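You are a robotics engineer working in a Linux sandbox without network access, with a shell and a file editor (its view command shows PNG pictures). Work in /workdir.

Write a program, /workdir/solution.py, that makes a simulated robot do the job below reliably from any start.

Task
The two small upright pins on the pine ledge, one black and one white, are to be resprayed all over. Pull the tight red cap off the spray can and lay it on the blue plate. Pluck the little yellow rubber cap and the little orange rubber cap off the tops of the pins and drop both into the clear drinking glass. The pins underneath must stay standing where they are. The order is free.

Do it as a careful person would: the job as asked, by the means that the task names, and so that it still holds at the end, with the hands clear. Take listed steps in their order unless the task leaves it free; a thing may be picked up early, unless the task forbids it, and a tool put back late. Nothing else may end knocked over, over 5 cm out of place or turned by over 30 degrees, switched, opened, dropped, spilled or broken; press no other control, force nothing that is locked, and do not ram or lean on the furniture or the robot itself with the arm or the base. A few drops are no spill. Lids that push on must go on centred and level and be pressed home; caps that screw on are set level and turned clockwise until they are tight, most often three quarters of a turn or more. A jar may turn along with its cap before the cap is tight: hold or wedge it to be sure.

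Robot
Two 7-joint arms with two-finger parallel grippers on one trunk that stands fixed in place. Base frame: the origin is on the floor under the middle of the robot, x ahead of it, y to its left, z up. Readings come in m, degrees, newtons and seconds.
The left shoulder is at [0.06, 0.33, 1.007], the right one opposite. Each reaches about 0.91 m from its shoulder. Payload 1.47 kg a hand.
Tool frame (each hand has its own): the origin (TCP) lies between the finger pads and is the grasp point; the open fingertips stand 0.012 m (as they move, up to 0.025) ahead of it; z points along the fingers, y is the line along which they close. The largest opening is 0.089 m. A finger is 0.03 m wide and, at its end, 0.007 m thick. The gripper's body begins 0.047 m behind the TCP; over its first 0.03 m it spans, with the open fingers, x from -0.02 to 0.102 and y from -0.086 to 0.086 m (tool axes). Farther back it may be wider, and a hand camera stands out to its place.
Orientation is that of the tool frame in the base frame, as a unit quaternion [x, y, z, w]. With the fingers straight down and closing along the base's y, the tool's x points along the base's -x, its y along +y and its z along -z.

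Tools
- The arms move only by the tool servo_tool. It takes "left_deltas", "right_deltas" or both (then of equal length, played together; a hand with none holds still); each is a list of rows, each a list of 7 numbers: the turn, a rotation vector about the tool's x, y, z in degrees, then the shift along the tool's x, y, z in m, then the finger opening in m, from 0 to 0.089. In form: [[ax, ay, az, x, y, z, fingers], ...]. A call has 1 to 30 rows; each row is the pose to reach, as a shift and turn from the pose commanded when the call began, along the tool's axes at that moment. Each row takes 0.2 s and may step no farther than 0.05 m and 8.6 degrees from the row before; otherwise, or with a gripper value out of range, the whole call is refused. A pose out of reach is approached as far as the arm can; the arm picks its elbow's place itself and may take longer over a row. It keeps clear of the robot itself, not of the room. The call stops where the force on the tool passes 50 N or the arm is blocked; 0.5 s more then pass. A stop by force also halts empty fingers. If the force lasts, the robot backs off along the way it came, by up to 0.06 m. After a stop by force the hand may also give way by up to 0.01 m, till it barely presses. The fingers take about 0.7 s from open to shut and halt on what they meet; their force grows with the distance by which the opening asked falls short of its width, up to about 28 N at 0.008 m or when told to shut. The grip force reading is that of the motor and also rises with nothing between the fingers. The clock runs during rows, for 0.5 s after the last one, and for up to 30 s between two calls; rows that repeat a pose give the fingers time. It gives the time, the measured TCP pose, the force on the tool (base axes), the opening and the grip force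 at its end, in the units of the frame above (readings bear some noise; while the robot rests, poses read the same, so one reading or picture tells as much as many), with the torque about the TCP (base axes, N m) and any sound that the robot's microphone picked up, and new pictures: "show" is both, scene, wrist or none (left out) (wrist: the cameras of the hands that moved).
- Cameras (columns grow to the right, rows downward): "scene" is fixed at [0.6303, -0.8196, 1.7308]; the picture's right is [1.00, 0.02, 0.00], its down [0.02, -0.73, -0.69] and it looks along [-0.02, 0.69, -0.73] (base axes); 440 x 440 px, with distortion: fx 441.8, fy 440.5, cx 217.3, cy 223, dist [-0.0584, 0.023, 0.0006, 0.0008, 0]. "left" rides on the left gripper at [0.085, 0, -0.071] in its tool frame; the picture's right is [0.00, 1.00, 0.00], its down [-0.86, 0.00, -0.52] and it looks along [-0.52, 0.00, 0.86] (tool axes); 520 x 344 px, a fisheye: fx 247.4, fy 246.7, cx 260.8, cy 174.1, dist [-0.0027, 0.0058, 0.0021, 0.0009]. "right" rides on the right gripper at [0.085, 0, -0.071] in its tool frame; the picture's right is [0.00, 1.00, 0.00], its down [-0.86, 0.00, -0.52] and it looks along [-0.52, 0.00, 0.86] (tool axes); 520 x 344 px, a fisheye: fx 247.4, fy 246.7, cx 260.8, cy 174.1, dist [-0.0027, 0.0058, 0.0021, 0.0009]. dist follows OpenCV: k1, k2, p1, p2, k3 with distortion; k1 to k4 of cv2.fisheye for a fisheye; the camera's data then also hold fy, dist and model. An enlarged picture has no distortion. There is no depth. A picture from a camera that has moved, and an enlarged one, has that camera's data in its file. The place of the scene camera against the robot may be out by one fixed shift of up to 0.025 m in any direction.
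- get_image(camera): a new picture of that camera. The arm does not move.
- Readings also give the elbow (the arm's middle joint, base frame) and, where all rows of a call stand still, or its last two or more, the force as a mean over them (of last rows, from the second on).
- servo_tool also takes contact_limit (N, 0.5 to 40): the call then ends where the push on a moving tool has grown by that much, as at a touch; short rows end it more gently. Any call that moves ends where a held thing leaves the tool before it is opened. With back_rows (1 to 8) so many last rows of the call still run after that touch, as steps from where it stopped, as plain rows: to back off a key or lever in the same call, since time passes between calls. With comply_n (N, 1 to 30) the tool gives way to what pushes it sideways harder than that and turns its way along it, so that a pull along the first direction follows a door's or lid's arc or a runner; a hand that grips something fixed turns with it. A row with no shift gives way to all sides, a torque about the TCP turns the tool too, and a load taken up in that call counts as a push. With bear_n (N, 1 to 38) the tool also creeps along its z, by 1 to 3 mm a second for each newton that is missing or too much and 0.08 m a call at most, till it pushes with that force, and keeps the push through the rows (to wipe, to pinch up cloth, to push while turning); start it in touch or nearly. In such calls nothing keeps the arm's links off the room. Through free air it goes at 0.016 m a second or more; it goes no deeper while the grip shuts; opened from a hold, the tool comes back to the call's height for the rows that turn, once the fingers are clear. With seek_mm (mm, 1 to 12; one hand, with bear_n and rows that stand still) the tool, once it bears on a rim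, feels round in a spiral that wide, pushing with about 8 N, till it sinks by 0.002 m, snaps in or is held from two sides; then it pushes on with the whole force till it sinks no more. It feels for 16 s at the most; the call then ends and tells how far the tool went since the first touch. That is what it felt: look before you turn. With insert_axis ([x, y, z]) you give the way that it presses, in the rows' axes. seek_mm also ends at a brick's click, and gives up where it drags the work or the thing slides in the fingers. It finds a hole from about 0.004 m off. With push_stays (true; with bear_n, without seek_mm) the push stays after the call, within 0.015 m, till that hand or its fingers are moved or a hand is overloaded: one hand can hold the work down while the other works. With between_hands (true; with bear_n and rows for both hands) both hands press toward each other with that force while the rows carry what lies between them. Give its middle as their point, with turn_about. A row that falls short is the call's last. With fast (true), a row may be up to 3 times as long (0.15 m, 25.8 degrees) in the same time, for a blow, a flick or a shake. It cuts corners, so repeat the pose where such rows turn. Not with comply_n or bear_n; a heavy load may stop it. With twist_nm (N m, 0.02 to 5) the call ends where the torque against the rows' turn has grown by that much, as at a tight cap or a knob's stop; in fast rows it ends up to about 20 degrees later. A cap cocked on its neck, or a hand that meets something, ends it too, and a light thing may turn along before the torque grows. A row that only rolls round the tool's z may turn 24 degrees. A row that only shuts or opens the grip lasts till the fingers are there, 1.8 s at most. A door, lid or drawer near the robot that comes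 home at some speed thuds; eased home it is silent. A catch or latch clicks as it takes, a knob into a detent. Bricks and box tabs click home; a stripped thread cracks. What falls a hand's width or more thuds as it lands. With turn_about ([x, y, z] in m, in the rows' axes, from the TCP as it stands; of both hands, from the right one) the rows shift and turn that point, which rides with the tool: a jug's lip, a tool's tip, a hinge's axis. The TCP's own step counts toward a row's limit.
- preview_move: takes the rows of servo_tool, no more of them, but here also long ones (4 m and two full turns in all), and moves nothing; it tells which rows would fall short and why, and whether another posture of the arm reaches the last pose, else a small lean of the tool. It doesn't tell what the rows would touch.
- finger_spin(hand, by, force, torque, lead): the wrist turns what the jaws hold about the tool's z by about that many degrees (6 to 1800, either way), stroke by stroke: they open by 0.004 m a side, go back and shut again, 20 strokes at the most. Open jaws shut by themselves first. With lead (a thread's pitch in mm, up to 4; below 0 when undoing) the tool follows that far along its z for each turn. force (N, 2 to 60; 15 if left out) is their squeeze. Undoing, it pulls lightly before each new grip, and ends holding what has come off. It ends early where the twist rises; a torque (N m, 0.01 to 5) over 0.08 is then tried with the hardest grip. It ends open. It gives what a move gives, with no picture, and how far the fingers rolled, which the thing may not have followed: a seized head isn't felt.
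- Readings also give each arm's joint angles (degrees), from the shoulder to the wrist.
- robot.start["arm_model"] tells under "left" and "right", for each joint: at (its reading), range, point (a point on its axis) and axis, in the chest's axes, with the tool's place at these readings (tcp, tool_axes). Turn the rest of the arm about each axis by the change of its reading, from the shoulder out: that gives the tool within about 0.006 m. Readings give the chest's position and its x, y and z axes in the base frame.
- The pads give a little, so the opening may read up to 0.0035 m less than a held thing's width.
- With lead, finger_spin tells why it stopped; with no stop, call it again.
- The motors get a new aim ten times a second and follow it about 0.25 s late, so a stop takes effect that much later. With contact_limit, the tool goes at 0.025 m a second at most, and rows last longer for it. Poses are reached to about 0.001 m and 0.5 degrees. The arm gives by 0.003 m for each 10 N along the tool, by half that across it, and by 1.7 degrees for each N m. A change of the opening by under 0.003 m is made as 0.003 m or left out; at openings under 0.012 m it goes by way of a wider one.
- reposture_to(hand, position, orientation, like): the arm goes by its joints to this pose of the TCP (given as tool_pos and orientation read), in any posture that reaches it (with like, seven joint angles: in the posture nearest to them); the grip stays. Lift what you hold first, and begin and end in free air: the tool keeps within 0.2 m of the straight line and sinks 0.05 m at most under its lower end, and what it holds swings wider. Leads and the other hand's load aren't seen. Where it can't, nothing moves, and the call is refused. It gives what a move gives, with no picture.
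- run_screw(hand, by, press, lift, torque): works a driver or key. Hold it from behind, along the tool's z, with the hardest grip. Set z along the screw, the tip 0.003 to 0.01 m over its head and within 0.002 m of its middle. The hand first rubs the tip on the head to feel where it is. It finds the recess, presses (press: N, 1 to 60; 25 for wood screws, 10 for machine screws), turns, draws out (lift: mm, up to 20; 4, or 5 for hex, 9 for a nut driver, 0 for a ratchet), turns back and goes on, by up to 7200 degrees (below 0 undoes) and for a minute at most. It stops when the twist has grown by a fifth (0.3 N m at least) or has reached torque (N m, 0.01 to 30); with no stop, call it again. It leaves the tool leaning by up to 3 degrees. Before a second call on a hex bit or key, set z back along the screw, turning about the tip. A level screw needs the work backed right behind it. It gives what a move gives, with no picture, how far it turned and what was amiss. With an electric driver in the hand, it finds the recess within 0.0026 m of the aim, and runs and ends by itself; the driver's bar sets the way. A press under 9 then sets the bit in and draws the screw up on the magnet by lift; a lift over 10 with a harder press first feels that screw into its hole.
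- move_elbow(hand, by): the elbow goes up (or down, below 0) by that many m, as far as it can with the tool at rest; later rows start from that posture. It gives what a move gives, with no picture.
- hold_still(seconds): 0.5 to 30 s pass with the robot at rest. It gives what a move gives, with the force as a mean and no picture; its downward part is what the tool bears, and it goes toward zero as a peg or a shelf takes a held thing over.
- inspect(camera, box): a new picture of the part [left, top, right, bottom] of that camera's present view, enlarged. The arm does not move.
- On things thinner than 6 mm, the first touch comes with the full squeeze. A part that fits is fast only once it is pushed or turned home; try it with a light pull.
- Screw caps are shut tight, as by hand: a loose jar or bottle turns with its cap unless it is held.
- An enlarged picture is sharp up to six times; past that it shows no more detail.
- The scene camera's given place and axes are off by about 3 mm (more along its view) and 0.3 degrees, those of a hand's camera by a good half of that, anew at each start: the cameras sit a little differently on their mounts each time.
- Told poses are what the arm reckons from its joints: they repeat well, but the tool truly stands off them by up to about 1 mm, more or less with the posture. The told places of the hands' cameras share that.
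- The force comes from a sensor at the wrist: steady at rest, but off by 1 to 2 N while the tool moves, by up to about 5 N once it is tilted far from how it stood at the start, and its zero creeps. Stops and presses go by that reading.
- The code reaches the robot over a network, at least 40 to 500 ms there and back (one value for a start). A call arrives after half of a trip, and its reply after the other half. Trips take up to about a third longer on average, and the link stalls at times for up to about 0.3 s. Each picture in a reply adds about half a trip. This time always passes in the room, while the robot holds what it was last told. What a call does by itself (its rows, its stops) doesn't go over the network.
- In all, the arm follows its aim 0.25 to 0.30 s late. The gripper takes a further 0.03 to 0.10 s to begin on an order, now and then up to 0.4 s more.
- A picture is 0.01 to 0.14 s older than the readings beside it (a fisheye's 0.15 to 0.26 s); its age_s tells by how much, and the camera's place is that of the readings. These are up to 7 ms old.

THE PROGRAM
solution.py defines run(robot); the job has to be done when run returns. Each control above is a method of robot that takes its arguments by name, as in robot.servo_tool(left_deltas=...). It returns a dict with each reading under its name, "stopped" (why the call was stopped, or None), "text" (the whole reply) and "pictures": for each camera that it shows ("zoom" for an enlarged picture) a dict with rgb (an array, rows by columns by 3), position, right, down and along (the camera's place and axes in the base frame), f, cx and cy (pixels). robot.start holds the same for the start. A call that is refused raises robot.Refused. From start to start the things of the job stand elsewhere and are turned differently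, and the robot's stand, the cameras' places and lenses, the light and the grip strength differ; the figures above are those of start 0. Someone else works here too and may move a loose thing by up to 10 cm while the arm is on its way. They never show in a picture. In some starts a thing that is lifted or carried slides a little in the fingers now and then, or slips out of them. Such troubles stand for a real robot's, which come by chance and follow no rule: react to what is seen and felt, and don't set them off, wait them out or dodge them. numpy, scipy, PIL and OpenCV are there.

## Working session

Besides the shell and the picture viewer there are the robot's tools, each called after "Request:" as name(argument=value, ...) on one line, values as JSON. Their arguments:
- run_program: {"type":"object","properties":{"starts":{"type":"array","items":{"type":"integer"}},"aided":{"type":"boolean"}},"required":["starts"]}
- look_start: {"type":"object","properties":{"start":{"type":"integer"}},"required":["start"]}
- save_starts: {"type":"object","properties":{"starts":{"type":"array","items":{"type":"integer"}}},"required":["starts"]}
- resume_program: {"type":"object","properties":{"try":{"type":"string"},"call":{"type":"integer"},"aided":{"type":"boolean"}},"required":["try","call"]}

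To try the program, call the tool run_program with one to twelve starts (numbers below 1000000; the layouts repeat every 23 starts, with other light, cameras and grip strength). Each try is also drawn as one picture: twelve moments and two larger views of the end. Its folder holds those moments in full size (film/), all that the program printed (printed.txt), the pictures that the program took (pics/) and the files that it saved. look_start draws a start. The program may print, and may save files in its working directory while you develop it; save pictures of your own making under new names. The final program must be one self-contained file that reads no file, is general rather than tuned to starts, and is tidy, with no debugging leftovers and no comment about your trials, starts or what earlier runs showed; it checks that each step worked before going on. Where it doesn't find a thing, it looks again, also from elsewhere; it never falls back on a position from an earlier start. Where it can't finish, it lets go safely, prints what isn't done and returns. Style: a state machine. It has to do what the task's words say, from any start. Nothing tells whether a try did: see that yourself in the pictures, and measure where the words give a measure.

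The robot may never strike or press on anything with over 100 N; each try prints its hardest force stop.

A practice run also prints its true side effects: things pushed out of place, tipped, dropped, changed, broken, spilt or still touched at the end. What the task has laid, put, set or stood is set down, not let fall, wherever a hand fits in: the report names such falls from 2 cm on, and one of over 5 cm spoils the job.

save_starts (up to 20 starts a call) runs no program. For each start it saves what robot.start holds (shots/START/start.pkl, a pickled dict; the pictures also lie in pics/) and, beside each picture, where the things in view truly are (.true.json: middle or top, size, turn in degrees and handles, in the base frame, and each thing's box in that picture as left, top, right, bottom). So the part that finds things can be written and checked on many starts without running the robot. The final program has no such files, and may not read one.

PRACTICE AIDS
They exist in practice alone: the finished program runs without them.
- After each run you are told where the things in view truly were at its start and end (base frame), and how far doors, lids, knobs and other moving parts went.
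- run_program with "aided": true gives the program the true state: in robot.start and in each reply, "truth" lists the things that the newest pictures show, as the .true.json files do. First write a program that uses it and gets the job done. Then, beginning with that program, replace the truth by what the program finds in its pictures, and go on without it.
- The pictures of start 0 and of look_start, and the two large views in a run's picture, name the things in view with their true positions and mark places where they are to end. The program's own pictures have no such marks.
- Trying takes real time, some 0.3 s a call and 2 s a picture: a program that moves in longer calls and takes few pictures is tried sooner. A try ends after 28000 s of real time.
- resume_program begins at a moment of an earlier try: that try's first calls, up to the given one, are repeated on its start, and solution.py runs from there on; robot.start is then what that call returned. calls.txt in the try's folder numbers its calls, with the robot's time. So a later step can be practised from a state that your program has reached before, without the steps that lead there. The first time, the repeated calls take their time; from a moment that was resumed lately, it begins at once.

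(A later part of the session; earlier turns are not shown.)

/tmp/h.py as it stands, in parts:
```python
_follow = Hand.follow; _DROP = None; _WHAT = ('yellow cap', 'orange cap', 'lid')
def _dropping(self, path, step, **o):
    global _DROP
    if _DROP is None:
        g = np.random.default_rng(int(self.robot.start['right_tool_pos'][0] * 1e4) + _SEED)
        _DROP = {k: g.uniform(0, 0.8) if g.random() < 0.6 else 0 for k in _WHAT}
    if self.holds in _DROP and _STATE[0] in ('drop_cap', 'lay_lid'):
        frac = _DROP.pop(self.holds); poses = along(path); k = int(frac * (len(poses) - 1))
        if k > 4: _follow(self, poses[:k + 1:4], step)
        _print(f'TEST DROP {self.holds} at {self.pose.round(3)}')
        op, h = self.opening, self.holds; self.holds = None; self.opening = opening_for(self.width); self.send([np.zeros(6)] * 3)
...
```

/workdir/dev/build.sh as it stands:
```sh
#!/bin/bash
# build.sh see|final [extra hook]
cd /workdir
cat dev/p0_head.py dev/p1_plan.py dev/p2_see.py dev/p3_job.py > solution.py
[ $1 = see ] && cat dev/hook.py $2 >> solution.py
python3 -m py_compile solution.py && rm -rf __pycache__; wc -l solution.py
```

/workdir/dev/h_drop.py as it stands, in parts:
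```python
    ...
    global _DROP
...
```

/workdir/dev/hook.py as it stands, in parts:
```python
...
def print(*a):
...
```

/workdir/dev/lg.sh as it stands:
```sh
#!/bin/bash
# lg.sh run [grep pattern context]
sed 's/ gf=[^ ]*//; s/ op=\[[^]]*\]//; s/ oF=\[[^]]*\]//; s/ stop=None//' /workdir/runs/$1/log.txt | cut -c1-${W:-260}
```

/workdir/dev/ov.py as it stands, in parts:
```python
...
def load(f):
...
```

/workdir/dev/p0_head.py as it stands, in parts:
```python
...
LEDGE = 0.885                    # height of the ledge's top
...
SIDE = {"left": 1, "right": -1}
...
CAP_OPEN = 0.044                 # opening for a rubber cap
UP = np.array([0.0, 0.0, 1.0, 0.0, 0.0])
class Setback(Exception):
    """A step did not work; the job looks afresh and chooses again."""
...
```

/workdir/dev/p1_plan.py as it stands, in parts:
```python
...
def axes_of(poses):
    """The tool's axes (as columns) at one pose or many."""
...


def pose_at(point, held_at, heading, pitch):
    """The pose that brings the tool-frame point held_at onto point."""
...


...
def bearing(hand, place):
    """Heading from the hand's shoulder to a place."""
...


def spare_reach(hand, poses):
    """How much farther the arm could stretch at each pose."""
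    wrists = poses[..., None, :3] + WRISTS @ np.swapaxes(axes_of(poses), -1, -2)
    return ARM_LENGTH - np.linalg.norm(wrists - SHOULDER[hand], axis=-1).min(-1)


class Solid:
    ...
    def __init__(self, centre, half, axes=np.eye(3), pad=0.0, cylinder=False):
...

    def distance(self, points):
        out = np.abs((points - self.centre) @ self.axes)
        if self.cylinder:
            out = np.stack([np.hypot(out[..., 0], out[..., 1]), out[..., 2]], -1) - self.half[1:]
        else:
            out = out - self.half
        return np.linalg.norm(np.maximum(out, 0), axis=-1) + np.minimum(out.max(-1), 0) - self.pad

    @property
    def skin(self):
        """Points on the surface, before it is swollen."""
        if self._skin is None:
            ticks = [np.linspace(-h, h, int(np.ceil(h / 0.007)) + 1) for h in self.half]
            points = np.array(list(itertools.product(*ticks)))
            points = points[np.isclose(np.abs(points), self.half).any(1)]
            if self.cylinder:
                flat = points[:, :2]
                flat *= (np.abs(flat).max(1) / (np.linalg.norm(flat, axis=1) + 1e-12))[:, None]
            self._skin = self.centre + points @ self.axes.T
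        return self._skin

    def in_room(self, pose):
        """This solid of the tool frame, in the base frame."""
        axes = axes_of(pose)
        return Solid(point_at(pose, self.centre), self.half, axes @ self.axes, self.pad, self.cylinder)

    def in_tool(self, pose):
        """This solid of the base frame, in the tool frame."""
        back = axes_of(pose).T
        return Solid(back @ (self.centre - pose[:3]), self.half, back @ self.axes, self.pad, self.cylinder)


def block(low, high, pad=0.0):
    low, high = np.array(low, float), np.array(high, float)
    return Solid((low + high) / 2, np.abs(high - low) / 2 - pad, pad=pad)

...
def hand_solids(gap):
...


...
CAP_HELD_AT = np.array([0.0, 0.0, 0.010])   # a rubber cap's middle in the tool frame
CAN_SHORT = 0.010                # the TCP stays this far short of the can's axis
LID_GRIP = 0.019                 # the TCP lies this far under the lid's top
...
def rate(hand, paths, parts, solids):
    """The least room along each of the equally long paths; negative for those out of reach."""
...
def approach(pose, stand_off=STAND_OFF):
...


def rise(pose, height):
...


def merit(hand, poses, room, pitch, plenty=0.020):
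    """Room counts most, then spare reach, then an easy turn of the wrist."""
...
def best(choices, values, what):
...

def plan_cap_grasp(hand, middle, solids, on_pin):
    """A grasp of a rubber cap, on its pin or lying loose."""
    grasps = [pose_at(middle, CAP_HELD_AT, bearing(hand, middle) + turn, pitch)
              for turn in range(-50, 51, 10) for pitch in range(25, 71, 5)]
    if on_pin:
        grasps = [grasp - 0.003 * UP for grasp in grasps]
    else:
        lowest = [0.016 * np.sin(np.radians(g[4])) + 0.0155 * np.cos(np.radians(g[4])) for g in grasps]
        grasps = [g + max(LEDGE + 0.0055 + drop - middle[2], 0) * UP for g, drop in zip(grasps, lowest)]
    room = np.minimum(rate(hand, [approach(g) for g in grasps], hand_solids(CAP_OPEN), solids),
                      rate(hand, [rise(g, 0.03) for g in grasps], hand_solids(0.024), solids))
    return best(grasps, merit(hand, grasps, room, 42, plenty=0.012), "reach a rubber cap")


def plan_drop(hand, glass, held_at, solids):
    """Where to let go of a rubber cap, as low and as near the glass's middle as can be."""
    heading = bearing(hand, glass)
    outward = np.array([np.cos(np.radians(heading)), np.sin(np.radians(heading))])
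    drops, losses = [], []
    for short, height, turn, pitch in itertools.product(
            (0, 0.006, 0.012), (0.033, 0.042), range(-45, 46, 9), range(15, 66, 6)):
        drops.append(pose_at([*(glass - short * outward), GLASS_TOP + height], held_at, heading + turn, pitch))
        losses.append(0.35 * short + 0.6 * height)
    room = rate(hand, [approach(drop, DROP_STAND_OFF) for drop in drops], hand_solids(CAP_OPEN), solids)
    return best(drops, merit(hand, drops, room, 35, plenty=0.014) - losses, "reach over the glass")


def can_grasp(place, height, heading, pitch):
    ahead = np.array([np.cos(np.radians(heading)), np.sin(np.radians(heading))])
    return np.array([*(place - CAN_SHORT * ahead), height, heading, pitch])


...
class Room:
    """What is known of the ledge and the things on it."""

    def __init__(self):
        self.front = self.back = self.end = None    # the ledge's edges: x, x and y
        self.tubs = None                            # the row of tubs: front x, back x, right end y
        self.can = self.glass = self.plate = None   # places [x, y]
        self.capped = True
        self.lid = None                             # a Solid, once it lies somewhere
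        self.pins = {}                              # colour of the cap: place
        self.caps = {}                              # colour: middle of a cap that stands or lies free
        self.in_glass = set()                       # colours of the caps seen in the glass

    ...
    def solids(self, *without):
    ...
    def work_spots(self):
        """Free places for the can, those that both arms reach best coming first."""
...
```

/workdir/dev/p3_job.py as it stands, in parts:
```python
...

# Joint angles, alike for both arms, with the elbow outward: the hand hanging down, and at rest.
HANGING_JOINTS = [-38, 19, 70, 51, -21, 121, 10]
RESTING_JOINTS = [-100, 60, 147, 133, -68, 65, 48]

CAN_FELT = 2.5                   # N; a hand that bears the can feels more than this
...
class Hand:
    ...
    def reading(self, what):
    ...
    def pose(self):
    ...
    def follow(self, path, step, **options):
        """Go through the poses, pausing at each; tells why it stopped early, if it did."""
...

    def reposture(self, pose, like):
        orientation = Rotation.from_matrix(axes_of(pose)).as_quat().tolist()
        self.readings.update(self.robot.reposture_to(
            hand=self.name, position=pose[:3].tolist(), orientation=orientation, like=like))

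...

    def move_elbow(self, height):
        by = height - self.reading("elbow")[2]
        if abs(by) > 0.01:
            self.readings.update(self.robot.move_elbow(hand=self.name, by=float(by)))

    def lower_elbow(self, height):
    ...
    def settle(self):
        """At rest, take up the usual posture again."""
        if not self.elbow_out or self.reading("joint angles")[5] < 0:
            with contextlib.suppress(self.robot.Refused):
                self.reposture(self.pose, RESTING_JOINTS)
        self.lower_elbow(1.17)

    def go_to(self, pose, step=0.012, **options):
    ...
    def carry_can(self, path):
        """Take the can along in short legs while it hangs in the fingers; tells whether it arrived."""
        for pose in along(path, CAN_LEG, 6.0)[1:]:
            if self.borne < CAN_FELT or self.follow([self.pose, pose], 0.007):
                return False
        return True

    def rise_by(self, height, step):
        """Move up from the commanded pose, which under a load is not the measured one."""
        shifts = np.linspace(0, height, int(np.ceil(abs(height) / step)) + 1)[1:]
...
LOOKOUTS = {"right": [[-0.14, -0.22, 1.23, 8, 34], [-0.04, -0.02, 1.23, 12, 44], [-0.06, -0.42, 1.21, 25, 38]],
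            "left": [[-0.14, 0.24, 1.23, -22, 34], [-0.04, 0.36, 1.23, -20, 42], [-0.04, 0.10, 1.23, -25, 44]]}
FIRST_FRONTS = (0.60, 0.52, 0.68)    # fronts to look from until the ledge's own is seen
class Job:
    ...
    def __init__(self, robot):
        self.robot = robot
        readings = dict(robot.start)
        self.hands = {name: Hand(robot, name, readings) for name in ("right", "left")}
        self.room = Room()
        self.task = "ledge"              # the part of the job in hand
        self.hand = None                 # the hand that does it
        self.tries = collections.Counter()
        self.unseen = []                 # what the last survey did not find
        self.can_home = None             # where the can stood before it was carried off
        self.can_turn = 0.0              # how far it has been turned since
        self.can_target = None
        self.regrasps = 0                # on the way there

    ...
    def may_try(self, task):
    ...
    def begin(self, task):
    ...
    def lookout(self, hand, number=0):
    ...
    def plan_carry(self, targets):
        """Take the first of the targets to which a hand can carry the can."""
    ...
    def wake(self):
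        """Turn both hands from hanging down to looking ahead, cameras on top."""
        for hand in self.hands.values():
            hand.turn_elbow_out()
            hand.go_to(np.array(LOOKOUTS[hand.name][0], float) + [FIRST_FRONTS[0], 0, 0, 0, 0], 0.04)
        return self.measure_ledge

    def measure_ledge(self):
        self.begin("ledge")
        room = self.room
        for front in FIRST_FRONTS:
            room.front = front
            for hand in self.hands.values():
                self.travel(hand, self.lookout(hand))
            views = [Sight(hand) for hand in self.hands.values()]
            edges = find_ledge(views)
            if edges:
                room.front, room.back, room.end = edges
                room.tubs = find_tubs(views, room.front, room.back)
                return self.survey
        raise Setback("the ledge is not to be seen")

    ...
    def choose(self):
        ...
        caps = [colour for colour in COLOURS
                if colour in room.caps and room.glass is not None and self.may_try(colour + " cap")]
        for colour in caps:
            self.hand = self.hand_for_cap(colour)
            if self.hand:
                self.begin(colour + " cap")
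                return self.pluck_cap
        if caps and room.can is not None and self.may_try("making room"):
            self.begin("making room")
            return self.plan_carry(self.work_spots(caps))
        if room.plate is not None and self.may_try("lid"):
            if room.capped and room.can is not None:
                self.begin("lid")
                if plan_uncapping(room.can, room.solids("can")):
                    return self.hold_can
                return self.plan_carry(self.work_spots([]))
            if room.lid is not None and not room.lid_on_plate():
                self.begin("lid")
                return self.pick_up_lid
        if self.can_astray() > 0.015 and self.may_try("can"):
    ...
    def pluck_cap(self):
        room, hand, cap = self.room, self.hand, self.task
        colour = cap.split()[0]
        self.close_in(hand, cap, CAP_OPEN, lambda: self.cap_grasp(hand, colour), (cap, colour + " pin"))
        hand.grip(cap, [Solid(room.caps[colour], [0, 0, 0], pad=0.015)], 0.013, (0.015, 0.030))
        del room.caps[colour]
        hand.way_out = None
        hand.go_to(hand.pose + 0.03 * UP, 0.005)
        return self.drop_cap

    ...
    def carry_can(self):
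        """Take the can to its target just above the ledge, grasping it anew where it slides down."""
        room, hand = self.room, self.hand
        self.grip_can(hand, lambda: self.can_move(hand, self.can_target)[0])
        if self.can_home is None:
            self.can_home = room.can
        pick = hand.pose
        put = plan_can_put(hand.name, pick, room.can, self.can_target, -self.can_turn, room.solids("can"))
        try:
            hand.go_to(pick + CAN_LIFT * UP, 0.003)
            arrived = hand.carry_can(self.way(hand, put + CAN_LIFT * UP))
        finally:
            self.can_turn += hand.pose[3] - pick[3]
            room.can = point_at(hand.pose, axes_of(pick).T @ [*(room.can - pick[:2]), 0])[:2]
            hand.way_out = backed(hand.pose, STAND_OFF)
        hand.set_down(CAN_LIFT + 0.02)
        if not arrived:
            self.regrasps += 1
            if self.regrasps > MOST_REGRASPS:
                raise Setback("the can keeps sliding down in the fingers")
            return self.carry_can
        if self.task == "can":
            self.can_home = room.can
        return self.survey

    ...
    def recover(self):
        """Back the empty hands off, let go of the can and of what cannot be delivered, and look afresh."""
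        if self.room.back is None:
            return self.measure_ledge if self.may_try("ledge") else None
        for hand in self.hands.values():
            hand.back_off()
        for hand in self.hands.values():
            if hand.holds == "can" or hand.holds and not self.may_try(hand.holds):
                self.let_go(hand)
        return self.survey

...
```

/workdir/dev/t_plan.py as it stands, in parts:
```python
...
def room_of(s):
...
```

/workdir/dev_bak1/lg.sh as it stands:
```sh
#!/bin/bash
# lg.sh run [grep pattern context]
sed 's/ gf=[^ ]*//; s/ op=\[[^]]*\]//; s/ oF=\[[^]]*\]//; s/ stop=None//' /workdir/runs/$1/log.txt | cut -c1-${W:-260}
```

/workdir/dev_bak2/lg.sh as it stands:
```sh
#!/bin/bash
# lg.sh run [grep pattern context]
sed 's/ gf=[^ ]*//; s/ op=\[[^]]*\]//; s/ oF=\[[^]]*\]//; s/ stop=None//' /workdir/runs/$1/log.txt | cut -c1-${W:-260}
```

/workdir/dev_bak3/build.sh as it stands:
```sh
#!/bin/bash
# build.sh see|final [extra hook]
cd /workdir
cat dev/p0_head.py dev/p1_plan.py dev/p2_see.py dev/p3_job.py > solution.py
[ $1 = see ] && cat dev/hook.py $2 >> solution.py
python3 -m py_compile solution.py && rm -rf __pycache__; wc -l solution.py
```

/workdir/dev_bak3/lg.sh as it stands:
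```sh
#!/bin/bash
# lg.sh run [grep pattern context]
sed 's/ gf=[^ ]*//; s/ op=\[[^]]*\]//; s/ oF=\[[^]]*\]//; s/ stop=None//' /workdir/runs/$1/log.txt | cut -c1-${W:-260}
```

Request:
resume_program(try="016_start132", call=96)

```text
start 132: the program ran to its end; ended at 166 s after 5 calls; force stops 0; side effects: none; picture: runs/019_start132/film.png
truly, at the start (base frame, m): spray can middle [0.58, 0.179, 0.974], turned -74.0 degrees; side plate middle [0.613, -0.158, 0.895], turned 101.0 degrees; masking cap middle [0.57, 0.108, 0.925], turned 180.0 degrees; tumbler middle [0.788, -0.146, 0.931], turned 177.0 degrees; masking cap middle [0.57, 0.028, 0.925], turned 180.0 degrees; plunger pin middle [0.57, 0.108, 0.9], turned 180.0 degrees; plunger pin middle [0.57, 0.028, 0.9], turned 180.0 degrees; lid middle [0.58, 0.179, 1.058], turned -74.0 degrees; fixings tub middle [0.595, 0.363, 0.935], turned -90.0 degrees
truly, at the end (base frame, m): spray can middle [0.58, 0.179, 0.974], turned -74.0 degrees; side plate middle [0.613, -0.158, 0.895], turned 101.0 degrees; masking cap middle [0.806, -0.15, 0.907], turned 98.0 degrees; tumbler middle [0.788, -0.146, 0.931], turned 177.0 degrees; masking cap middle [0.77, -0.147, 0.907], turned 22.0 degrees; plunger pin middle [0.569, 0.108, 0.9], turned -180.0 degrees; plunger pin middle [0.57, 0.028, 0.9], turned 180.0 degrees; fixings tub middle [0.595, 0.363, 0.935], turned -90.0 degrees; fixings tub middle [0.598, 0.488, 0.935], turned -90.0 degrees; lid middle [0.611, -0.158, 0.917], turned -159.0 degrees; fixings tub middle [0.597, 0.613, 0.935], turned -91.0 degrees
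truly, parts that move: spline reel turns from 0 (shut) to 360 (open) degrees: 0 at the start, 0 to 0 on the way, 0 at the end
left start [ -84.  104.   91.  146. -160.   38.   61.] [0.1399 0.6071 0.9349] [  0.568   0.183   1.012 -26.523   5.935] 154.2
right start [-105.   40.  170.  120.  125.  -70. -116.] [ 0.0319 -0.4751  1.2661] [ 0.362 -0.22   1.23   8.011 33.878] 154.2
right rep [-37.  18.  67.  51. -19. 120.   9.] [ 0.1758 -0.356   1.2802] [ 0.5   -0.27   1.27   9.87  89.896] 159.5
right rep [-37.  18.  67.  51. -19. 120.   9.] [ 0.1758 -0.356   1.2802] [ 0.5   -0.27   1.27   9.984 89.886] 160.3
right rep [-37.  18.  67.  51. -19. 120.   9.] [ 0.1758 -0.356   1.2802] [ 0.5   -0.27   1.27   9.984 89.886] 161.2
right low [-35.  41. 114.  47. -58. 135.  27.] [ 0.231 -0.39   1.243] [ 0.501 -0.27   1.27   9.984 89.896] 162.8
['left_elbow: [0.1399, 0.6071, 0.9349]']
right low [-35.  41. 114.  47. -58. 135.  27.] [ 0.231 -0.39   1.243] [ 0.501 -0.27   1.27   9.984 89.896] 162.8
['left_elbow: [0.1399, 0.6071, 0.9349]']
right rest [-75.  77. 164. 139. -74. 101.  65.] [ 0.144  -0.592   1.1201] [ 0.361 -0.22   1.231  8.064 34.126] 165.6
```

```bash
cd /workdir && cat > dev/tl.py <<'E'
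import sys,json,numpy as np
for run in sys.argv[1:]:
    L=json.load(open(f'/workdir/runs/{run}/piclog.json')); known=[]; print(run)
    for e in L:
        for t in e['truth'] or []:
            if 'pin' in t['name'] or 'masking' in t['name']:
                c=np.array(t['centre'])
                if not any(n==t['name'] and np.linalg.norm(c-k)<0.0015 for n,k in known):
                    known.append((t['name'],c)); print('  ',e['n'],e['state'],t['name'],c,t.get('size'))
E
python3 dev/tl.py 017_start138 017_start139 017_start136 017_start140; W=150 dev/lg.sh 017_start139 | grep -B6 -A6 "did not arrive" | cut -c1-170
```

```text
017_start138
   11 measure_ledge masking cap [ 0.72  -0.126  0.925] [0.024, 0.023, 0.02]
   11 measure_ledge masking cap [ 0.72  -0.206  0.925] [0.024, 0.023, 0.02]
   11 measure_ledge plunger pin [ 0.72  -0.126  0.9  ] [0.022, 0.022, 0.03]
   11 measure_ledge plunger pin [ 0.72  -0.206  0.9  ] [0.022, 0.022, 0.03]
   36 survey masking cap [ 0.793 -0.107  0.895] [0.024, 0.023, 0.02]
   55 drop_cap masking cap [ 0.827 -0.205  1.043] [0.024, 0.023, 0.02]
   62 survey masking cap [ 0.865 -0.185  0.907] [0.024, 0.023, 0.02]
   79 survey masking cap [ 0.728 -0.247  0.895] [0.024, 0.023, 0.02]
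   79 survey plunger pin [ 0.713 -0.195  0.9  ] [0.022, 0.022, 0.03]
   97 drop_cap masking cap [ 0.837 -0.202  1.01 ] [0.024, 0.023, 0.02]
   104 survey masking cap [ 0.887 -0.188  0.907] [0.024, 0.023, 0.02]
017_start139
   11 measure_ledge masking cap [ 0.72  -0.14   0.925] [0.024, 0.023, 0.02]
   11 measure_ledge masking cap [ 0.72  -0.22   0.925] [0.024, 0.023, 0.02]
   11 measure_ledge plunger pin [ 0.72 -0.14  0.9 ] [0.022, 0.022, 0.03]
   11 measure_ledge plunger pin [ 0.72 -0.22  0.9 ] [0.022, 0.022, 0.03]
   37 survey masking cap [ 0.71  -0.116  0.895] [0.024, 0.023, 0.02]
   37 survey plunger pin [ 0.702 -0.142  0.9  ] [0.022, 0.022, 0.03]
   60 survey masking cap [ 0.361 -0.27   0.01 ] [0.024, 0.023, 0.02]
   60 survey plunger pin [ 0.721 -0.218  0.9  ] [0.022, 0.022, 0.03]
017_start136
   11 measure_ledge masking cap [ 0.72  -0.143  0.925] [0.024, 0.023, 0.02]
   11 measure_ledge masking cap [ 0.72  -0.223  0.925] [0.024, 0.023, 0.02]
   11 measure_ledge plunger pin [ 0.72  -0.143  0.9  ] [0.022, 0.022, 0.03]
   11 measure_ledge plunger pin [ 0.72  -0.223  0.9  ] [0.022, 0.022, 0.03]
   35 survey masking cap [ 0.697 -0.142  0.895] [0.024, 0.023, 0.02]
   35 survey plunger pin [ 0.723 -0.145  0.9  ] [0.022, 0.022, 0.03]
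   56 survey masking cap [ 0.767 -0.262  0.895] [0.024, 0.023, 0.02]
   74 drop_cap masking cap [ 0.802 -0.218  1.01 ] [0.024, 0.023, 0.02]
   81 survey masking cap [ 0.845 -0.219  0.907] [0.024, 0.023, 0.02]
017_start140
   11 measure_ledge masking cap [ 0.72  -0.077  0.925] [0.024, 0.023, 0.02]
   11 measure_ledge masking cap [ 0.72  -0.157  0.925] [0.024, 0.023, 0.02]
   11 measure_ledge plunger pin [ 0.72  -0.077  0.9  ] [0.022, 0.022, 0.03]
   11 measure_ledge plunger pin [ 0.72  -0.157  0.9  ] [0.022, 0.022, 0.03]
   35 survey masking cap [ 0.786 -0.047  0.895] [0.024, 0.023, 0.02]
   35 survey plunger pin [ 0.718 -0.078  0.9  ] [0.022, 0.022, 0.03]
   55 drop_cap masking cap [ 0.828 -0.143  1.041] [0.024, 0.023, 0.02]
   62 survey masking cap [ 0.861 -0.145  0.907] [0.024, 0.023, 0.02]
   80 survey masking cap [ 0.791 -0.179  0.895] [0.024, 0.023, 0.02]
   96 drop_cap masking cap [ 0.839 -0.137  1.011] [0.024, 0.023, 0.02]
   103 survey masking cap [ 0.888 -0.128  0.907] [0.024, 0.023, 0.02]
  #54 t=80.3 right n=3 p=[ 0.7113 -0.2226  0.959 ] F=[0.4, 0.9, 0.4] gap=0.0435 q=[-59, 89, 100, 115, -123, 65, 53]
  #55 t=81.8 right n=2 p=[ 0.7112 -0.2223  0.9599] F=[0.6, 0.9, 3.0] gap=0.0133 q=[-59, 89, 100, 115, -123, 65, 53]
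!! orange cap: the orange cap slipped out of the fingers
== recover task=orange cap t=82 #55
== survey task=orange cap t=82 #55
  #57 t=83.1 right n=15 p=[ 0.6745 -0.2224  1.0069] F=[0.4, 0.5, 0.2] gap=0.0128 q=[-63, 87, 107, 122, -118, 70, 54] stop=stopped in row 3 (right hand
!! survey: the right hand did not arrive (stopped in row 3 (right hand): the held thing left the tool; the commanded pose is now the measured one)
== recover task=survey t=83 #57
== survey task=survey t=83 #57
  #59 t=86.5 right n=13 p=[ 0.5097 -0.2197  1.2302] F=[0.8, 0.7, 0.3] gap=0.0128 q=[-71, 74, 143, 127, -91, 89, 56]
     TEXT heard: thud, thud
   see#60 right can: [ 0.6965 -0.0383] err=[-1.5 -3.3] s=[0.85]
   see#60 right plate: [ 0.7685 -0.3738] err=[-2.5  0.2] s=[0.93]
```

```bash
cd /workdir && cat dev/t_plan.py | head -30; python3 dump.py 2>/dev/null | head -30
```

```text
import json,time,sys
exec(open('dev/p0_head.py').read()+open('dev/p1_plan.py').read())
np.set_printoptions(precision=3,suppress=True,linewidth=170)
TUB1={0:.129,1:.115,2:.178,6:.089,8:.245,9:.283,10:.065,15:.109,16:.141,17:.363,18:.099,21:.112}
def room_of(s):
    T=json.load(open(f'shots/{s}/pics/000_scene.true.json'))['things']
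    g=lambda n:sorted([np.array(t['centre']) for t in T if t['name']==n],key=lambda p:p[1])
    r=Room(); pins=g('plunger pin'); r.front=pins[0][0]-0.06; r.back=r.front+0.327
    t1=TUB1.get(s,pins[1][1]+0.255); r.end=t1-0.604; r.tubs=(r.front+0.02,r.front+0.152,t1-0.06)
    r.can=g('spray can')[0][:2]; r.glass=g('tumbler')[0][:2]; r.plate=g('side plate')[0][:2]
    r.pins={'orange':pins[0][:2],'yellow':pins[1][:2]}; r.caps={k:np.r_[v,0.925] for k,v in r.pins.items()}
    return r
if __name__=='__main__':
  for s in map(int,sys.argv[1:]):
    r=room_of(s); print('==',s,'can',r.can); t0=time.time()
    for col in('orange','yellow'):
        try:
            so=r.solids(col+' cap',col+' pin')
            g=plan_cap_grasp('right',r.caps[col],so,True); rm=clearance(approach(g),hand_solids(CAP_OPEN),so).min()
            del r.caps[col]; d=plan_drop('right',r.glass,CAP_HELD_AT,r.solids())
            p=route('right',g+0.03*UP,d,0.024,r.solids(),[Solid(CAP_HELD_AT,[0,0,0],pad=0.015)],r.hazard)
            print(' ',col,g[3:],f'room {rm:.3f} drop',d,f'short {np.linalg.norm(point_at(d,CAP_HELD_AT)[:2]-r.glass):.3f} room {clearance(d,hand_solids(CAP_OPEN),r.solids())[0]:.3f} reach {spare_reach("right",d):.3f} n',len(p))
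        except Setback as e: print('  !!',col,e); r.caps.pop(col,0)
    so=r.solids('can'); t1=time.time()
    h,p,v=plan_uncapping(r.can,so); print('  in place',h,p,round(v,4),f'{time.time()-t1:.1f}s')
    if not np.isfinite(v):
        for k,sp in enumerate(r.work_spots()[:8]):
            h,p,v=plan_uncapping(sp,so)
            if np.isfinite(v): print('  spot',k,sp,h,p,round(v,4)); break
        else: print('  !! no spot'); continue
```

```bash
cd /workdir && python3 - <<'E'
p='dev/p1_plan.py'; s=open(p).read()
a=s.index("def plan_cap_grasp("); b=s.index("def plan_drop(")
s=s[:a]+'''def plan_cap_grasp(hand, middle, solids, on_pin):
    """A grasp of a rubber cap. One that lies loose beside something may be taken off centre."""
    grasps, losses = [], []
    shorts = (0,) if on_pin else (0, 0.005, 0.009)
    for short, turn, pitch in itertools.product(shorts, range(-70, 71, 10), range(25, 81, 5)):
        heading = bearing(hand, middle) + turn
        lowest = 0.016 * np.sin(np.radians(pitch)) + 0.0155 * np.cos(np.radians(pitch))
        height = middle[2] - 0.003 if on_pin else max(middle[2], LEDGE + 0.0055 + lowest)
        grasps.append(pose_at([*(middle[:2] - short * way_of(heading)), height], CAP_HELD_AT, heading, pitch))
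        losses.append(0.8 * short)
    room = np.minimum(rate(hand, [approach(grasp) for grasp in grasps], hand_solids(CAP_OPEN), solids),
                      rate(hand, [rise(grasp, CAP_LIFT) for grasp in grasps], hand_solids(0.024), solids))
    return best(grasps, merit(hand, grasps, room, 42, plenty=0.012) - losses, "reach a rubber cap")


'''+s[b:]
s=s.replace('''def spare_reach(hand, poses):''','''def way_of(heading):
    return np.array([np.cos(np.radians(heading)), np.sin(np.radians(heading))])


def spare_reach(hand, poses):''')
s=s.replace('''    outward = np.array([np.cos(np.radians(heading)), np.sin(np.radians(heading))])
''','''    outward = way_of(heading)
''')
s=s.replace('''    ahead = np.array([np.cos(np.radians(heading)), np.sin(np.radians(heading))])
    return np.array([*(place - CAN_SHORT * ahead), height, heading, pitch])''','''    return np.array([*(place - CAN_SHORT * way_of(heading)), height, heading, pitch])''')
s=s.replace('''CAN_SHORT = 0.010 ''','''CAP_LIFT = 0.030                 # takes the fingers clear of the pin
CAN_SHORT = 0.010 ''')
open(p,'w').write(s)
E
cat > dev/t_loose.py <<'E'
import sys,json,time
d=sys.argv[1]
exec(open(d+'/p0_head.py').read()+open(d+'/p1_plan.py').read())
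src=open('dev/t_plan.py').read(); exec(src[src.index('TUB1'):src.index("if __name__")])
rng=np.random.default_rng(0); res=[]; t0=time.time()
for s in range(23):
    r=room_of(s); pin=r.pins['yellow']; del r.caps['yellow']; n=0
    while n<8:
        p=np.r_[pin+(r.glass-pin)*rng.uniform(0,0.7)+rng.normal(0,0.04,2),0.895]
        if min(x.distance(p) for x in r.solids('ledge'))<0.012 or p[0]<r.front+0.01: continue
        n+=1; ok=None
        for h in('right','left'):
            try: g=plan_cap_grasp(h,p,r.solids(),False); plan_drop(h,r.glass,CAP_HELD_AT,r.solids()); ok=(h,g); break
            except Setback: pass
        res.append((s,ok is not None,min(x.distance(p) for x in r.solids('ledge'))-0.012))
res=np.array(res); print(d,res[:,1].mean(),time.time()-t0,np.round(np.sort(res[res[:,1]==0,2])*1000))
E
python3 dev/t_loose.py dev_bak3 & python3 dev/t_loose.py dev; wait
```

```text
dev_bak3 0.6521739130434783 31.547263383865356 [ 0.  0.  0.  0.  0.  0.  1.  2.  2.  2.  2.  2.  2.  2.  3.  3.  3.  3.
  3.  3.  3.  3.  4.  5.  5.  5.  7.  7.  7.  8.  8.  8.  8.  8.  9.  9.
  9.  9. 10. 11. 11. 11. 11. 13. 13. 14. 14. 15. 15. 15. 15. 16. 17. 18.
 18. 20. 20. 20. 23. 26. 28. 29. 30. 35.]
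dev 0.7880434782608695 78.5862329006195 [ 0.  0.  0.  0.  0.  1.  2.  2.  2.  2.  2.  2.  2.  3.  3.  3.  3.  5.
  5.  5.  7.  7.  8.  8.  8.  9.  9.  9. 11. 11. 15. 17. 18. 20. 20. 23.
 29. 30. 35.]
```

```bash
cd /workdir && python3 - <<'E'
p='dev/p1_plan.py'; s=open(p).read()
s=s.replace('''    shorts = (0,) if on_pin else (0, 0.005, 0.009)
    for short, turn, pitch in itertools.product(shorts, range(-70, 71, 10), range(25, 81, 5)):''','''    shorts, widest = ([0], 50) if on_pin else ([0, 0.005, 0.009], 70)
    for short, turn, pitch in itertools.product(shorts, range(-widest, widest + 1, 10), range(25, 76, 5)):''')
open(p,'w').write(s)
p='dev/p3_job.py'; s=open(p).read()
s=s.replace('''# Joint angles, alike for both arms, with the elbow outward: the hand hanging down, and at rest.
HANGING_JOINTS = [-38, 19, 70, 51, -21, 121, 10]
RESTING_JOINTS = [-100, 60, 147, 133, -68, 65, 48]
''','''# Joint angles, alike for both arms, with the hand hanging down and the elbow outward.
HANGING_JOINTS = [-38, 19, 70, 51, -21, 121, 10]
''')
a=s.index("    def reposture(self"); b=s.index("    def move_elbow(self")
s=s[:a]+'''    @property
    def hanging(self):
        side = SIDE[self.name]
        return np.array([0.50, 0.27 * side, 1.27, -10 * side, 90])

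    def unwind(self):
        """From the start's pose, roll the hanging hand round till its camera is in front."""
        start = self.pose
        roll = self.reading("joint angles")[6] * np.sign(self.robot.start["arm_model"][self.name]["axis"][6][2])
        start[3] += 360 * round((roll - start[3]) / 360)
        self.follow([start, self.hanging - [0.05, 0, 0, 0, 0]], 0.04)

    def turn_elbow_out(self, rest):
        """Go to rest by way of hanging down, so as to arrive in the posture that reaches farthest."""
        orientation = Rotation.from_matrix(axes_of(self.hanging)).as_quat().tolist()
        self.readings.update(self.robot.reposture_to(
            hand=self.name, position=self.hanging[:3].tolist(), orientation=orientation, like=HANGING_JOINTS))
        for _ in range(3):
            self.lower_elbow(1.24)
        self.go_to(rest, 0.04)

    @property
    def elbow_out(self):
        first, second, third = self.reading("joint angles")[:3]
        return first < 0 < second and third > 0

'''+s[b:]
s=s.replace('''            with contextlib.suppress(self.robot.Refused):
                self.reposture(self.pose, RESTING_JOINTS)
''','''            with contextlib.suppress(self.robot.Refused):
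                self.turn_elbow_out(self.pose)
''')
s=s.replace('''            hand.turn_elbow_out()
            hand.go_to(np.array(LOOKOUTS[hand.name][0], float) + [FIRST_FRONTS[0], 0, 0, 0, 0], 0.04)
''','''            hand.unwind()
            hand.turn_elbow_out(self.lookout(hand))
''')
s=s.replace('''        self.room = Room()
''','''        self.room = Room(FIRST_FRONTS[0])
''')
s=s.replace('''            if self.borne < CAN_FELT or self.follow([self.pose, pose], 0.007):
                return False
        return True
''','''            if self.borne < CAN_FELT or self.follow([self.pose, pose], 0.007):
                return False
            if np.linalg.norm(self.pose[:3] - pose[:3]) > 0.006:
                return False
        return True
''')
s=s.replace('''                raise Setback("the can keeps sliding down in the fingers")''','''                raise Setback("the can does not get to its place")''')
s=s.replace('''            self.begin("making room")
            return self.plan_carry(self.work_spots(caps))
''','''            self.begin("making room")
            with contextlib.suppress(Setback):
                return self.plan_carry(self.work_spots(caps))
''')
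open(p,'w').write(s)
p='dev/p1_plan.py'; s=open(p).read()
s=s.replace('''    def __init__(self):
        self.front = self.back = self.end = None    # the ledge's edges: x, x and y
''','''    def __init__(self, front):
        self.front = front                          # x of the ledge's front edge; a guess until it is seen
        self.back = self.end = None                 # x of its back edge, y of its right end
''')
open(p,'w').write(s)
E
sed -i 's/r=Room();/r=Room(0);/' dev/t_*.py; grep -n "def carry_can" -A28 dev/p3_job.py | tail -32
```

```text
171-        self.holds, self.width, self.pitch = thing, self.gap, self.pose[4]
172-        self.load = [solid.in_tool(self.pose) for solid in solids]
--
464:    def carry_can(self):
465-        """Take the can to its target just above the ledge, grasping it anew where it slides down."""
466-        room, hand = self.room, self.hand
467-        self.grip_can(hand, lambda: self.can_move(hand, self.can_target)[0])
468-        if self.can_home is None:
469-            self.can_home = room.can
470-        pick = hand.pose
471-        put = plan_can_put(hand.name, pick, room.can, self.can_target, -self.can_turn, room.solids("can"))
472-        try:
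473-            hand.go_to(pick + CAN_LIFT * UP, 0.003)
474-            arrived = hand.carry_can(self.way(hand, put + CAN_LIFT * UP))
475-        finally:
476-            self.can_turn += hand.pose[3] - pick[3]
477-            room.can = point_at(hand.pose, axes_of(pick).T @ [*(room.can - pick[:2]), 0])[:2]
478-            hand.way_out = backed(hand.pose, STAND_OFF)
479-        hand.set_down(CAN_LIFT + 0.02)
480-        if not arrived:
481-            self.regrasps += 1
482-            if self.regrasps > MOST_REGRASPS:
483-                raise Setback("the can does not get to its place")
484-            return self.carry_can
485-        if self.task == "can":
486-            self.can_home = room.can
487-        return self.survey
488-
489-    def hold_can(self):
490-        def plan():
491-            poses = plan_uncapping(self.room.can, self.room.solids("can"), LEAST_ROOM)
492-            if not poses:
```

```bash
cd /workdir && python3 - <<'E'
p='dev/p3_job.py'; s=open(p).read()
s=s.replace('''            if np.linalg.norm(self.pose[:3] - pose[:3]) > 0.006:
                return False
''','''            if np.linalg.norm(self.pose[:3] - pose[:3]) > 0.006:
                raise Setback(f"the {self.name} arm falls short with the can")
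''')
s=s.replace('''raise Setback("the can does not get to its place")''','''raise Setback("the can keeps sliding down in the fingers")''')
s=s.replace('''cameras on top."""
        for hand in self.hands.values():
            hand.unwind()''','''cameras on top."""
        self.begin("ledge")
        for hand in self.hands.values():
            hand.unwind()''')
s=s.replace('''    def measure_ledge(self):
        self.begin("ledge")
''','''    def measure_ledge(self):
''')
s=s.replace("return self.measure_ledge if self.may_try(\"ledge\") else None","return self.wake if self.may_try(\"ledge\") else None")
s=s.replace("hand.go_to(hand.pose + 0.03 * UP, 0.005)","hand.go_to(hand.pose + CAP_LIFT * UP, 0.005)")
open(p,'w').write(s)
E
(cat dev/h_drop.py; echo "_WHAT = ('lid',)") > /tmp/h.py; dev/build.sh see /tmp/h.py
```

```text
1694 solution.py
```

Request:
run_program(starts=[135,141,142,143,144,145], aided=true)

```text
start 135: the program ran to its end; ended at 354 s after 204 calls; force stops 0; side effects: none; picture: runs/020_start135/film.png
truly, at the start (base frame, m): spray can middle [0.897, 0.078, 0.974], turned 136.0 degrees; side plate middle [0.852, -0.409, 0.895], turned 110.0 degrees; masking cap middle [0.72, -0.168, 0.925], turned 180.0 degrees; tumbler middle [0.93, -0.157, 0.931], turned -18.0 degrees; masking cap middle [0.72, -0.248, 0.925], turned 180.0 degrees; plunger pin middle [0.72, -0.168, 0.9], turned 180.0 degrees; plunger pin middle [0.72, -0.248, 0.9], turned 180.0 degrees; fixings tub middle [0.747, 0.712, 0.935], turned -88.0 degrees; fixings tub middle [0.751, 0.587, 0.935], turned -88.0 degrees; fixings tub middle [0.741, 0.462, 0.935], turned -90.0 degrees; fixings tub middle [0.742, 0.837, 0.935], turned -92.0 degrees
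truly, at the end (base frame, m): spray can middle [0.898, 0.078, 0.974], turned 138.0 degrees; side plate middle [0.852, -0.409, 0.895], turned 110.0 degrees; tumbler middle [0.93, -0.157, 0.931], turned -18.0 degrees; plunger pin middle [0.72, -0.168, 0.9], turned 180.0 degrees; plunger pin middle [0.72, -0.248, 0.9], turned 180.0 degrees; fixings tub middle [0.748, 0.212, 0.935], turned -90.0 degrees; fixings tub middle [0.747, 0.337, 0.935], turned -91.0 degrees; fixings tub middle [0.745, 0.087, 0.935], turned -90.0 degrees; fixings tub middle [0.741, 0.462, 0.935], turned -90.0 degrees
truly, parts that move: spline reel turns from 0 (shut) to 360 (open) degrees: 0 at the start, 0 to 0 on the way, 0 at the end
TEST DROP lid at [ 0.702 -0.071  1.112 21.997 41.627]
lid: the lid slipped out of the fingers
Done.

start 141: the program ran to its end; ended at 234 s after 156 calls; force stops 0; side effects: none; picture: runs/020_start141/film.png
truly, at the start (base frame, m): spray can middle [0.714, 0.126, 0.974], turned -152.0 degrees; side plate middle [0.838, -0.368, 0.895], turned -21.0 degrees; masking cap middle [0.72, -0.005, 0.925], turned 180.0 degrees; tumbler middle [0.863, -0.108, 0.931], turned 151.0 degrees; masking cap middle [0.72, -0.085, 0.925], turned 180.0 degrees; plunger pin middle [0.72, -0.005, 0.9], turned 180.0 degrees; plunger pin middle [0.72, -0.085, 0.9], turned 180.0 degrees; lid middle [0.714, 0.126, 1.058], turned -152.0 degrees
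truly, at the end (base frame, m): spray can middle [0.714, 0.127, 0.974], turned -154.0 degrees; side plate middle [0.838, -0.368, 0.895], turned -21.0 degrees; masking cap middle [0.88, -0.107, 0.907], turned 176.0 degrees; tumbler middle [0.863, -0.108, 0.931], turned 151.0 degrees; plunger pin middle [0.72, -0.005, 0.9], turned 180.0 degrees; plunger pin middle [0.72, -0.085, 0.9], turned 180.0 degrees; fixings tub middle [0.745, 0.25, 0.935], turned -90.0 degrees; fixings tub middle [0.748, 0.375, 0.935], turned -90.0 degrees
truly, parts that move: spline reel turns from 0 (shut) to 360 (open) degrees: 0 at the start, 0 to 0 on the way, 0 at the end
TEST DROP lid at [ 0.797 -0.205  1.013  9.238 42.155]
lid: the lid slipped out of the fingers
Done.

start 142: the program ran to its end; ended at 249 s after 168 calls; force stops 0; side effects: none; picture: runs/020_start142/film.png
truly, at the start (base frame, m): spray can middle [0.816, 0.103, 0.974], turned 110.0 degrees; side plate middle [0.799, -0.308, 0.895], turned -146.0 degrees; masking cap middle [0.72, -0.039, 0.925], turned 180.0 degrees; tumbler middle [0.92, -0.061, 0.931], turned 25.0 degrees; masking cap middle [0.72, -0.119, 0.925], turned 180.0 degrees; plunger pin middle [0.72, -0.039, 0.9], turned 180.0 degrees; plunger pin middle [0.72, -0.119, 0.9], turned 180.0 degrees
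truly, at the end (base frame, m): spray can middle [0.818, 0.102, 0.974], turned 112.0 degrees; side plate middle [0.799, -0.308, 0.895], turned -146.0 degrees; tumbler middle [0.92, -0.061, 0.931], turned 25.0 degrees; plunger pin middle [0.72, -0.039, 0.9], turned 180.0 degrees; plunger pin middle [0.72, -0.119, 0.9], turned 180.0 degrees; fixings tub middle [0.745, 0.216, 0.935], turned -90.0 degrees; fixings tub middle [0.748, 0.341, 0.935], turned -90.0 degrees; lid middle [0.799, -0.305, 0.917], turned -12.0 degrees; fixings tub middle [0.747, 0.466, 0.935], turned -91.0 degrees
truly, parts that move: spline reel turns from 0 (shut) to 360 (open) degrees: 0 at the start, 0 to 0 on the way, 0 at the end
TEST DROP lid at [ 0.807 -0.12   1.013 15.119 42.031]
lid: the lid slipped out of the fingers
Done.

start 143: the program ran to its end; ended at 260 s after 175 calls; force stops 0; side effects: none; picture: runs/020_start143/film.png
truly, at the start (base frame, m): spray can middle [0.869, 0.019, 0.974], turned 0.0 degrees; side plate middle [0.829, -0.441, 0.895], turned 96.0 degrees; masking cap middle [0.72, -0.184, 0.925], turned 180.0 degrees; tumbler middle [0.8, -0.238, 0.931], turned 76.0 degrees; masking cap middle [0.72, -0.264, 0.925], turned 180.0 degrees; plunger pin middle [0.72, -0.184, 0.9], turned 180.0 degrees; plunger pin middle [0.72, -0.264, 0.9], turned 180.0 degrees
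truly, at the end (base frame, m): spray can middle [0.868, 0.02, 0.974], turned 0.0 degrees; side plate middle [0.829, -0.441, 0.895], turned 96.0 degrees; masking cap middle [0.819, -0.237, 0.907], turned 21.0 degrees; tumbler middle [0.8, -0.238, 0.931], turned 76.0 degrees; masking cap middle [0.804, -0.251, 0.907], turned -144.0 degrees; plunger pin middle [0.72, -0.184, 0.9], turned 180.0 degrees; plunger pin middle [0.72, -0.264, 0.9], turned -180.0 degrees; fixings tub middle [0.748, 0.196, 0.935], turned -90.0 degrees; fixings tub middle [0.747, 0.321, 0.935], turned -91.0 degrees; fixings tub middle [0.745, 0.071, 0.935], turned -90.0 degrees; fixings tub middle [0.741, 0.446, 0.935], turned -90.0 degrees
truly, parts that move: spline reel turns from 0 (shut) to 360 (open) degrees: 0 at the start, 0 to 0 on the way, 0 at the end
TEST DROP lid at [ 0.779 -0.141  1.124 14.557 42.198]
lid: the lid slipped out of the fingers
lid: no way to reach the red cap
lid: no way to reach the red cap
lid: no way to reach the red cap
lid: no way to reach the red cap
lid: no way to reach the red cap
Not done: the red cap is not seen on the plate.

start 144: the program ran to its end; ended at 254 s after 163 calls; force stops 0; side effects: none; picture: runs/020_start144/film.png
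truly, at the start (base frame, m): spray can middle [0.722, -0.034, 0.974], turned -150.0 degrees; side plate middle [0.754, -0.423, 0.895], turned -96.0 degrees; masking cap middle [0.72, -0.166, 0.925], turned -180.0 degrees; tumbler middle [0.835, -0.138, 0.931], turned 129.0 degrees; masking cap middle [0.72, -0.246, 0.925], turned -180.0 degrees; plunger pin middle [0.72, -0.166, 0.9], turned -180.0 degrees; plunger pin middle [0.72, -0.246, 0.9], turned -180.0 degrees
truly, at the end (base frame, m): spray can middle [0.721, -0.034, 0.974], turned -150.0 degrees; side plate middle [0.749, -0.423, 0.895], turned -101.0 degrees; masking cap middle [0.855, -0.144, 0.907], turned -27.0 degrees; tumbler middle [0.835, -0.138, 0.931], turned 129.0 degrees; plunger pin middle [0.72, -0.166, 0.9], turned 180.0 degrees; plunger pin middle [0.72, -0.246, 0.9], turned -180.0 degrees; fixings tub middle [0.748, 0.214, 0.935], turned -90.0 degrees; fixings tub middle [0.747, 0.339, 0.935], turned -91.0 degrees; fixings tub middle [0.745, 0.089, 0.935], turned -90.0 degrees; fixings tub middle [0.741, 0.464, 0.935], turned -90.0 degrees; lid middle [0.749, -0.42, 0.917], turned 159.0 degrees
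truly, parts that move: spline reel turns from 0 (shut) to 360 (open) degrees: 0 at the start, 0 to 0 on the way, 0 at the end
TEST DROP lid at [ 0.788 -0.301  0.977  1.746 42.308]
lid: the lid slipped out of the fingers
Done.

start 145: the program ran to its end; ended at 308 s after 202 calls; force stops 0; side effects: none; picture: runs/020_start145/film.png
truly, at the start (base frame, m): spray can middle [0.878, 0.082, 0.974], turned -116.0 degrees; side plate middle [0.818, -0.373, 0.895], turned -147.0 degrees; masking cap middle [0.72, -0.123, 0.925], turned 180.0 degrees; tumbler middle [0.906, -0.105, 0.931], turned 38.0 degrees; masking cap middle [0.72, -0.203, 0.925], turned 180.0 degrees; plunger pin middle [0.72, -0.123, 0.9], turned 180.0 degrees; plunger pin middle [0.72, -0.203, 0.9], turned 180.0 degrees
truly, at the end (base frame, m): spray can middle [0.883, 0.085, 0.974], turned -114.0 degrees; side plate middle [0.818, -0.373, 0.895], turned -147.0 degrees; tumbler middle [0.906, -0.105, 0.931], turned 38.0 degrees; plunger pin middle [0.72, -0.123, 0.9], turned 180.0 degrees; plunger pin middle [0.72, -0.203, 0.9], turned 180.0 degrees; fixings tub middle [0.748, 0.257, 0.935], turned -90.0 degrees; fixings tub middle [0.745, 0.132, 0.935], turned -90.0 degrees; fixings tub middle [0.747, 0.382, 0.935], turned -91.0 degrees
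truly, parts that move: spline reel turns from 0 (shut) to 360 (open) degrees: 0 at the start, 0 to 0 on the way, 0 at the end
TEST DROP lid at [ 0.706 -0.028  1.113 24.549 41.844]
lid: the lid slipped out of the fingers
Done.
```

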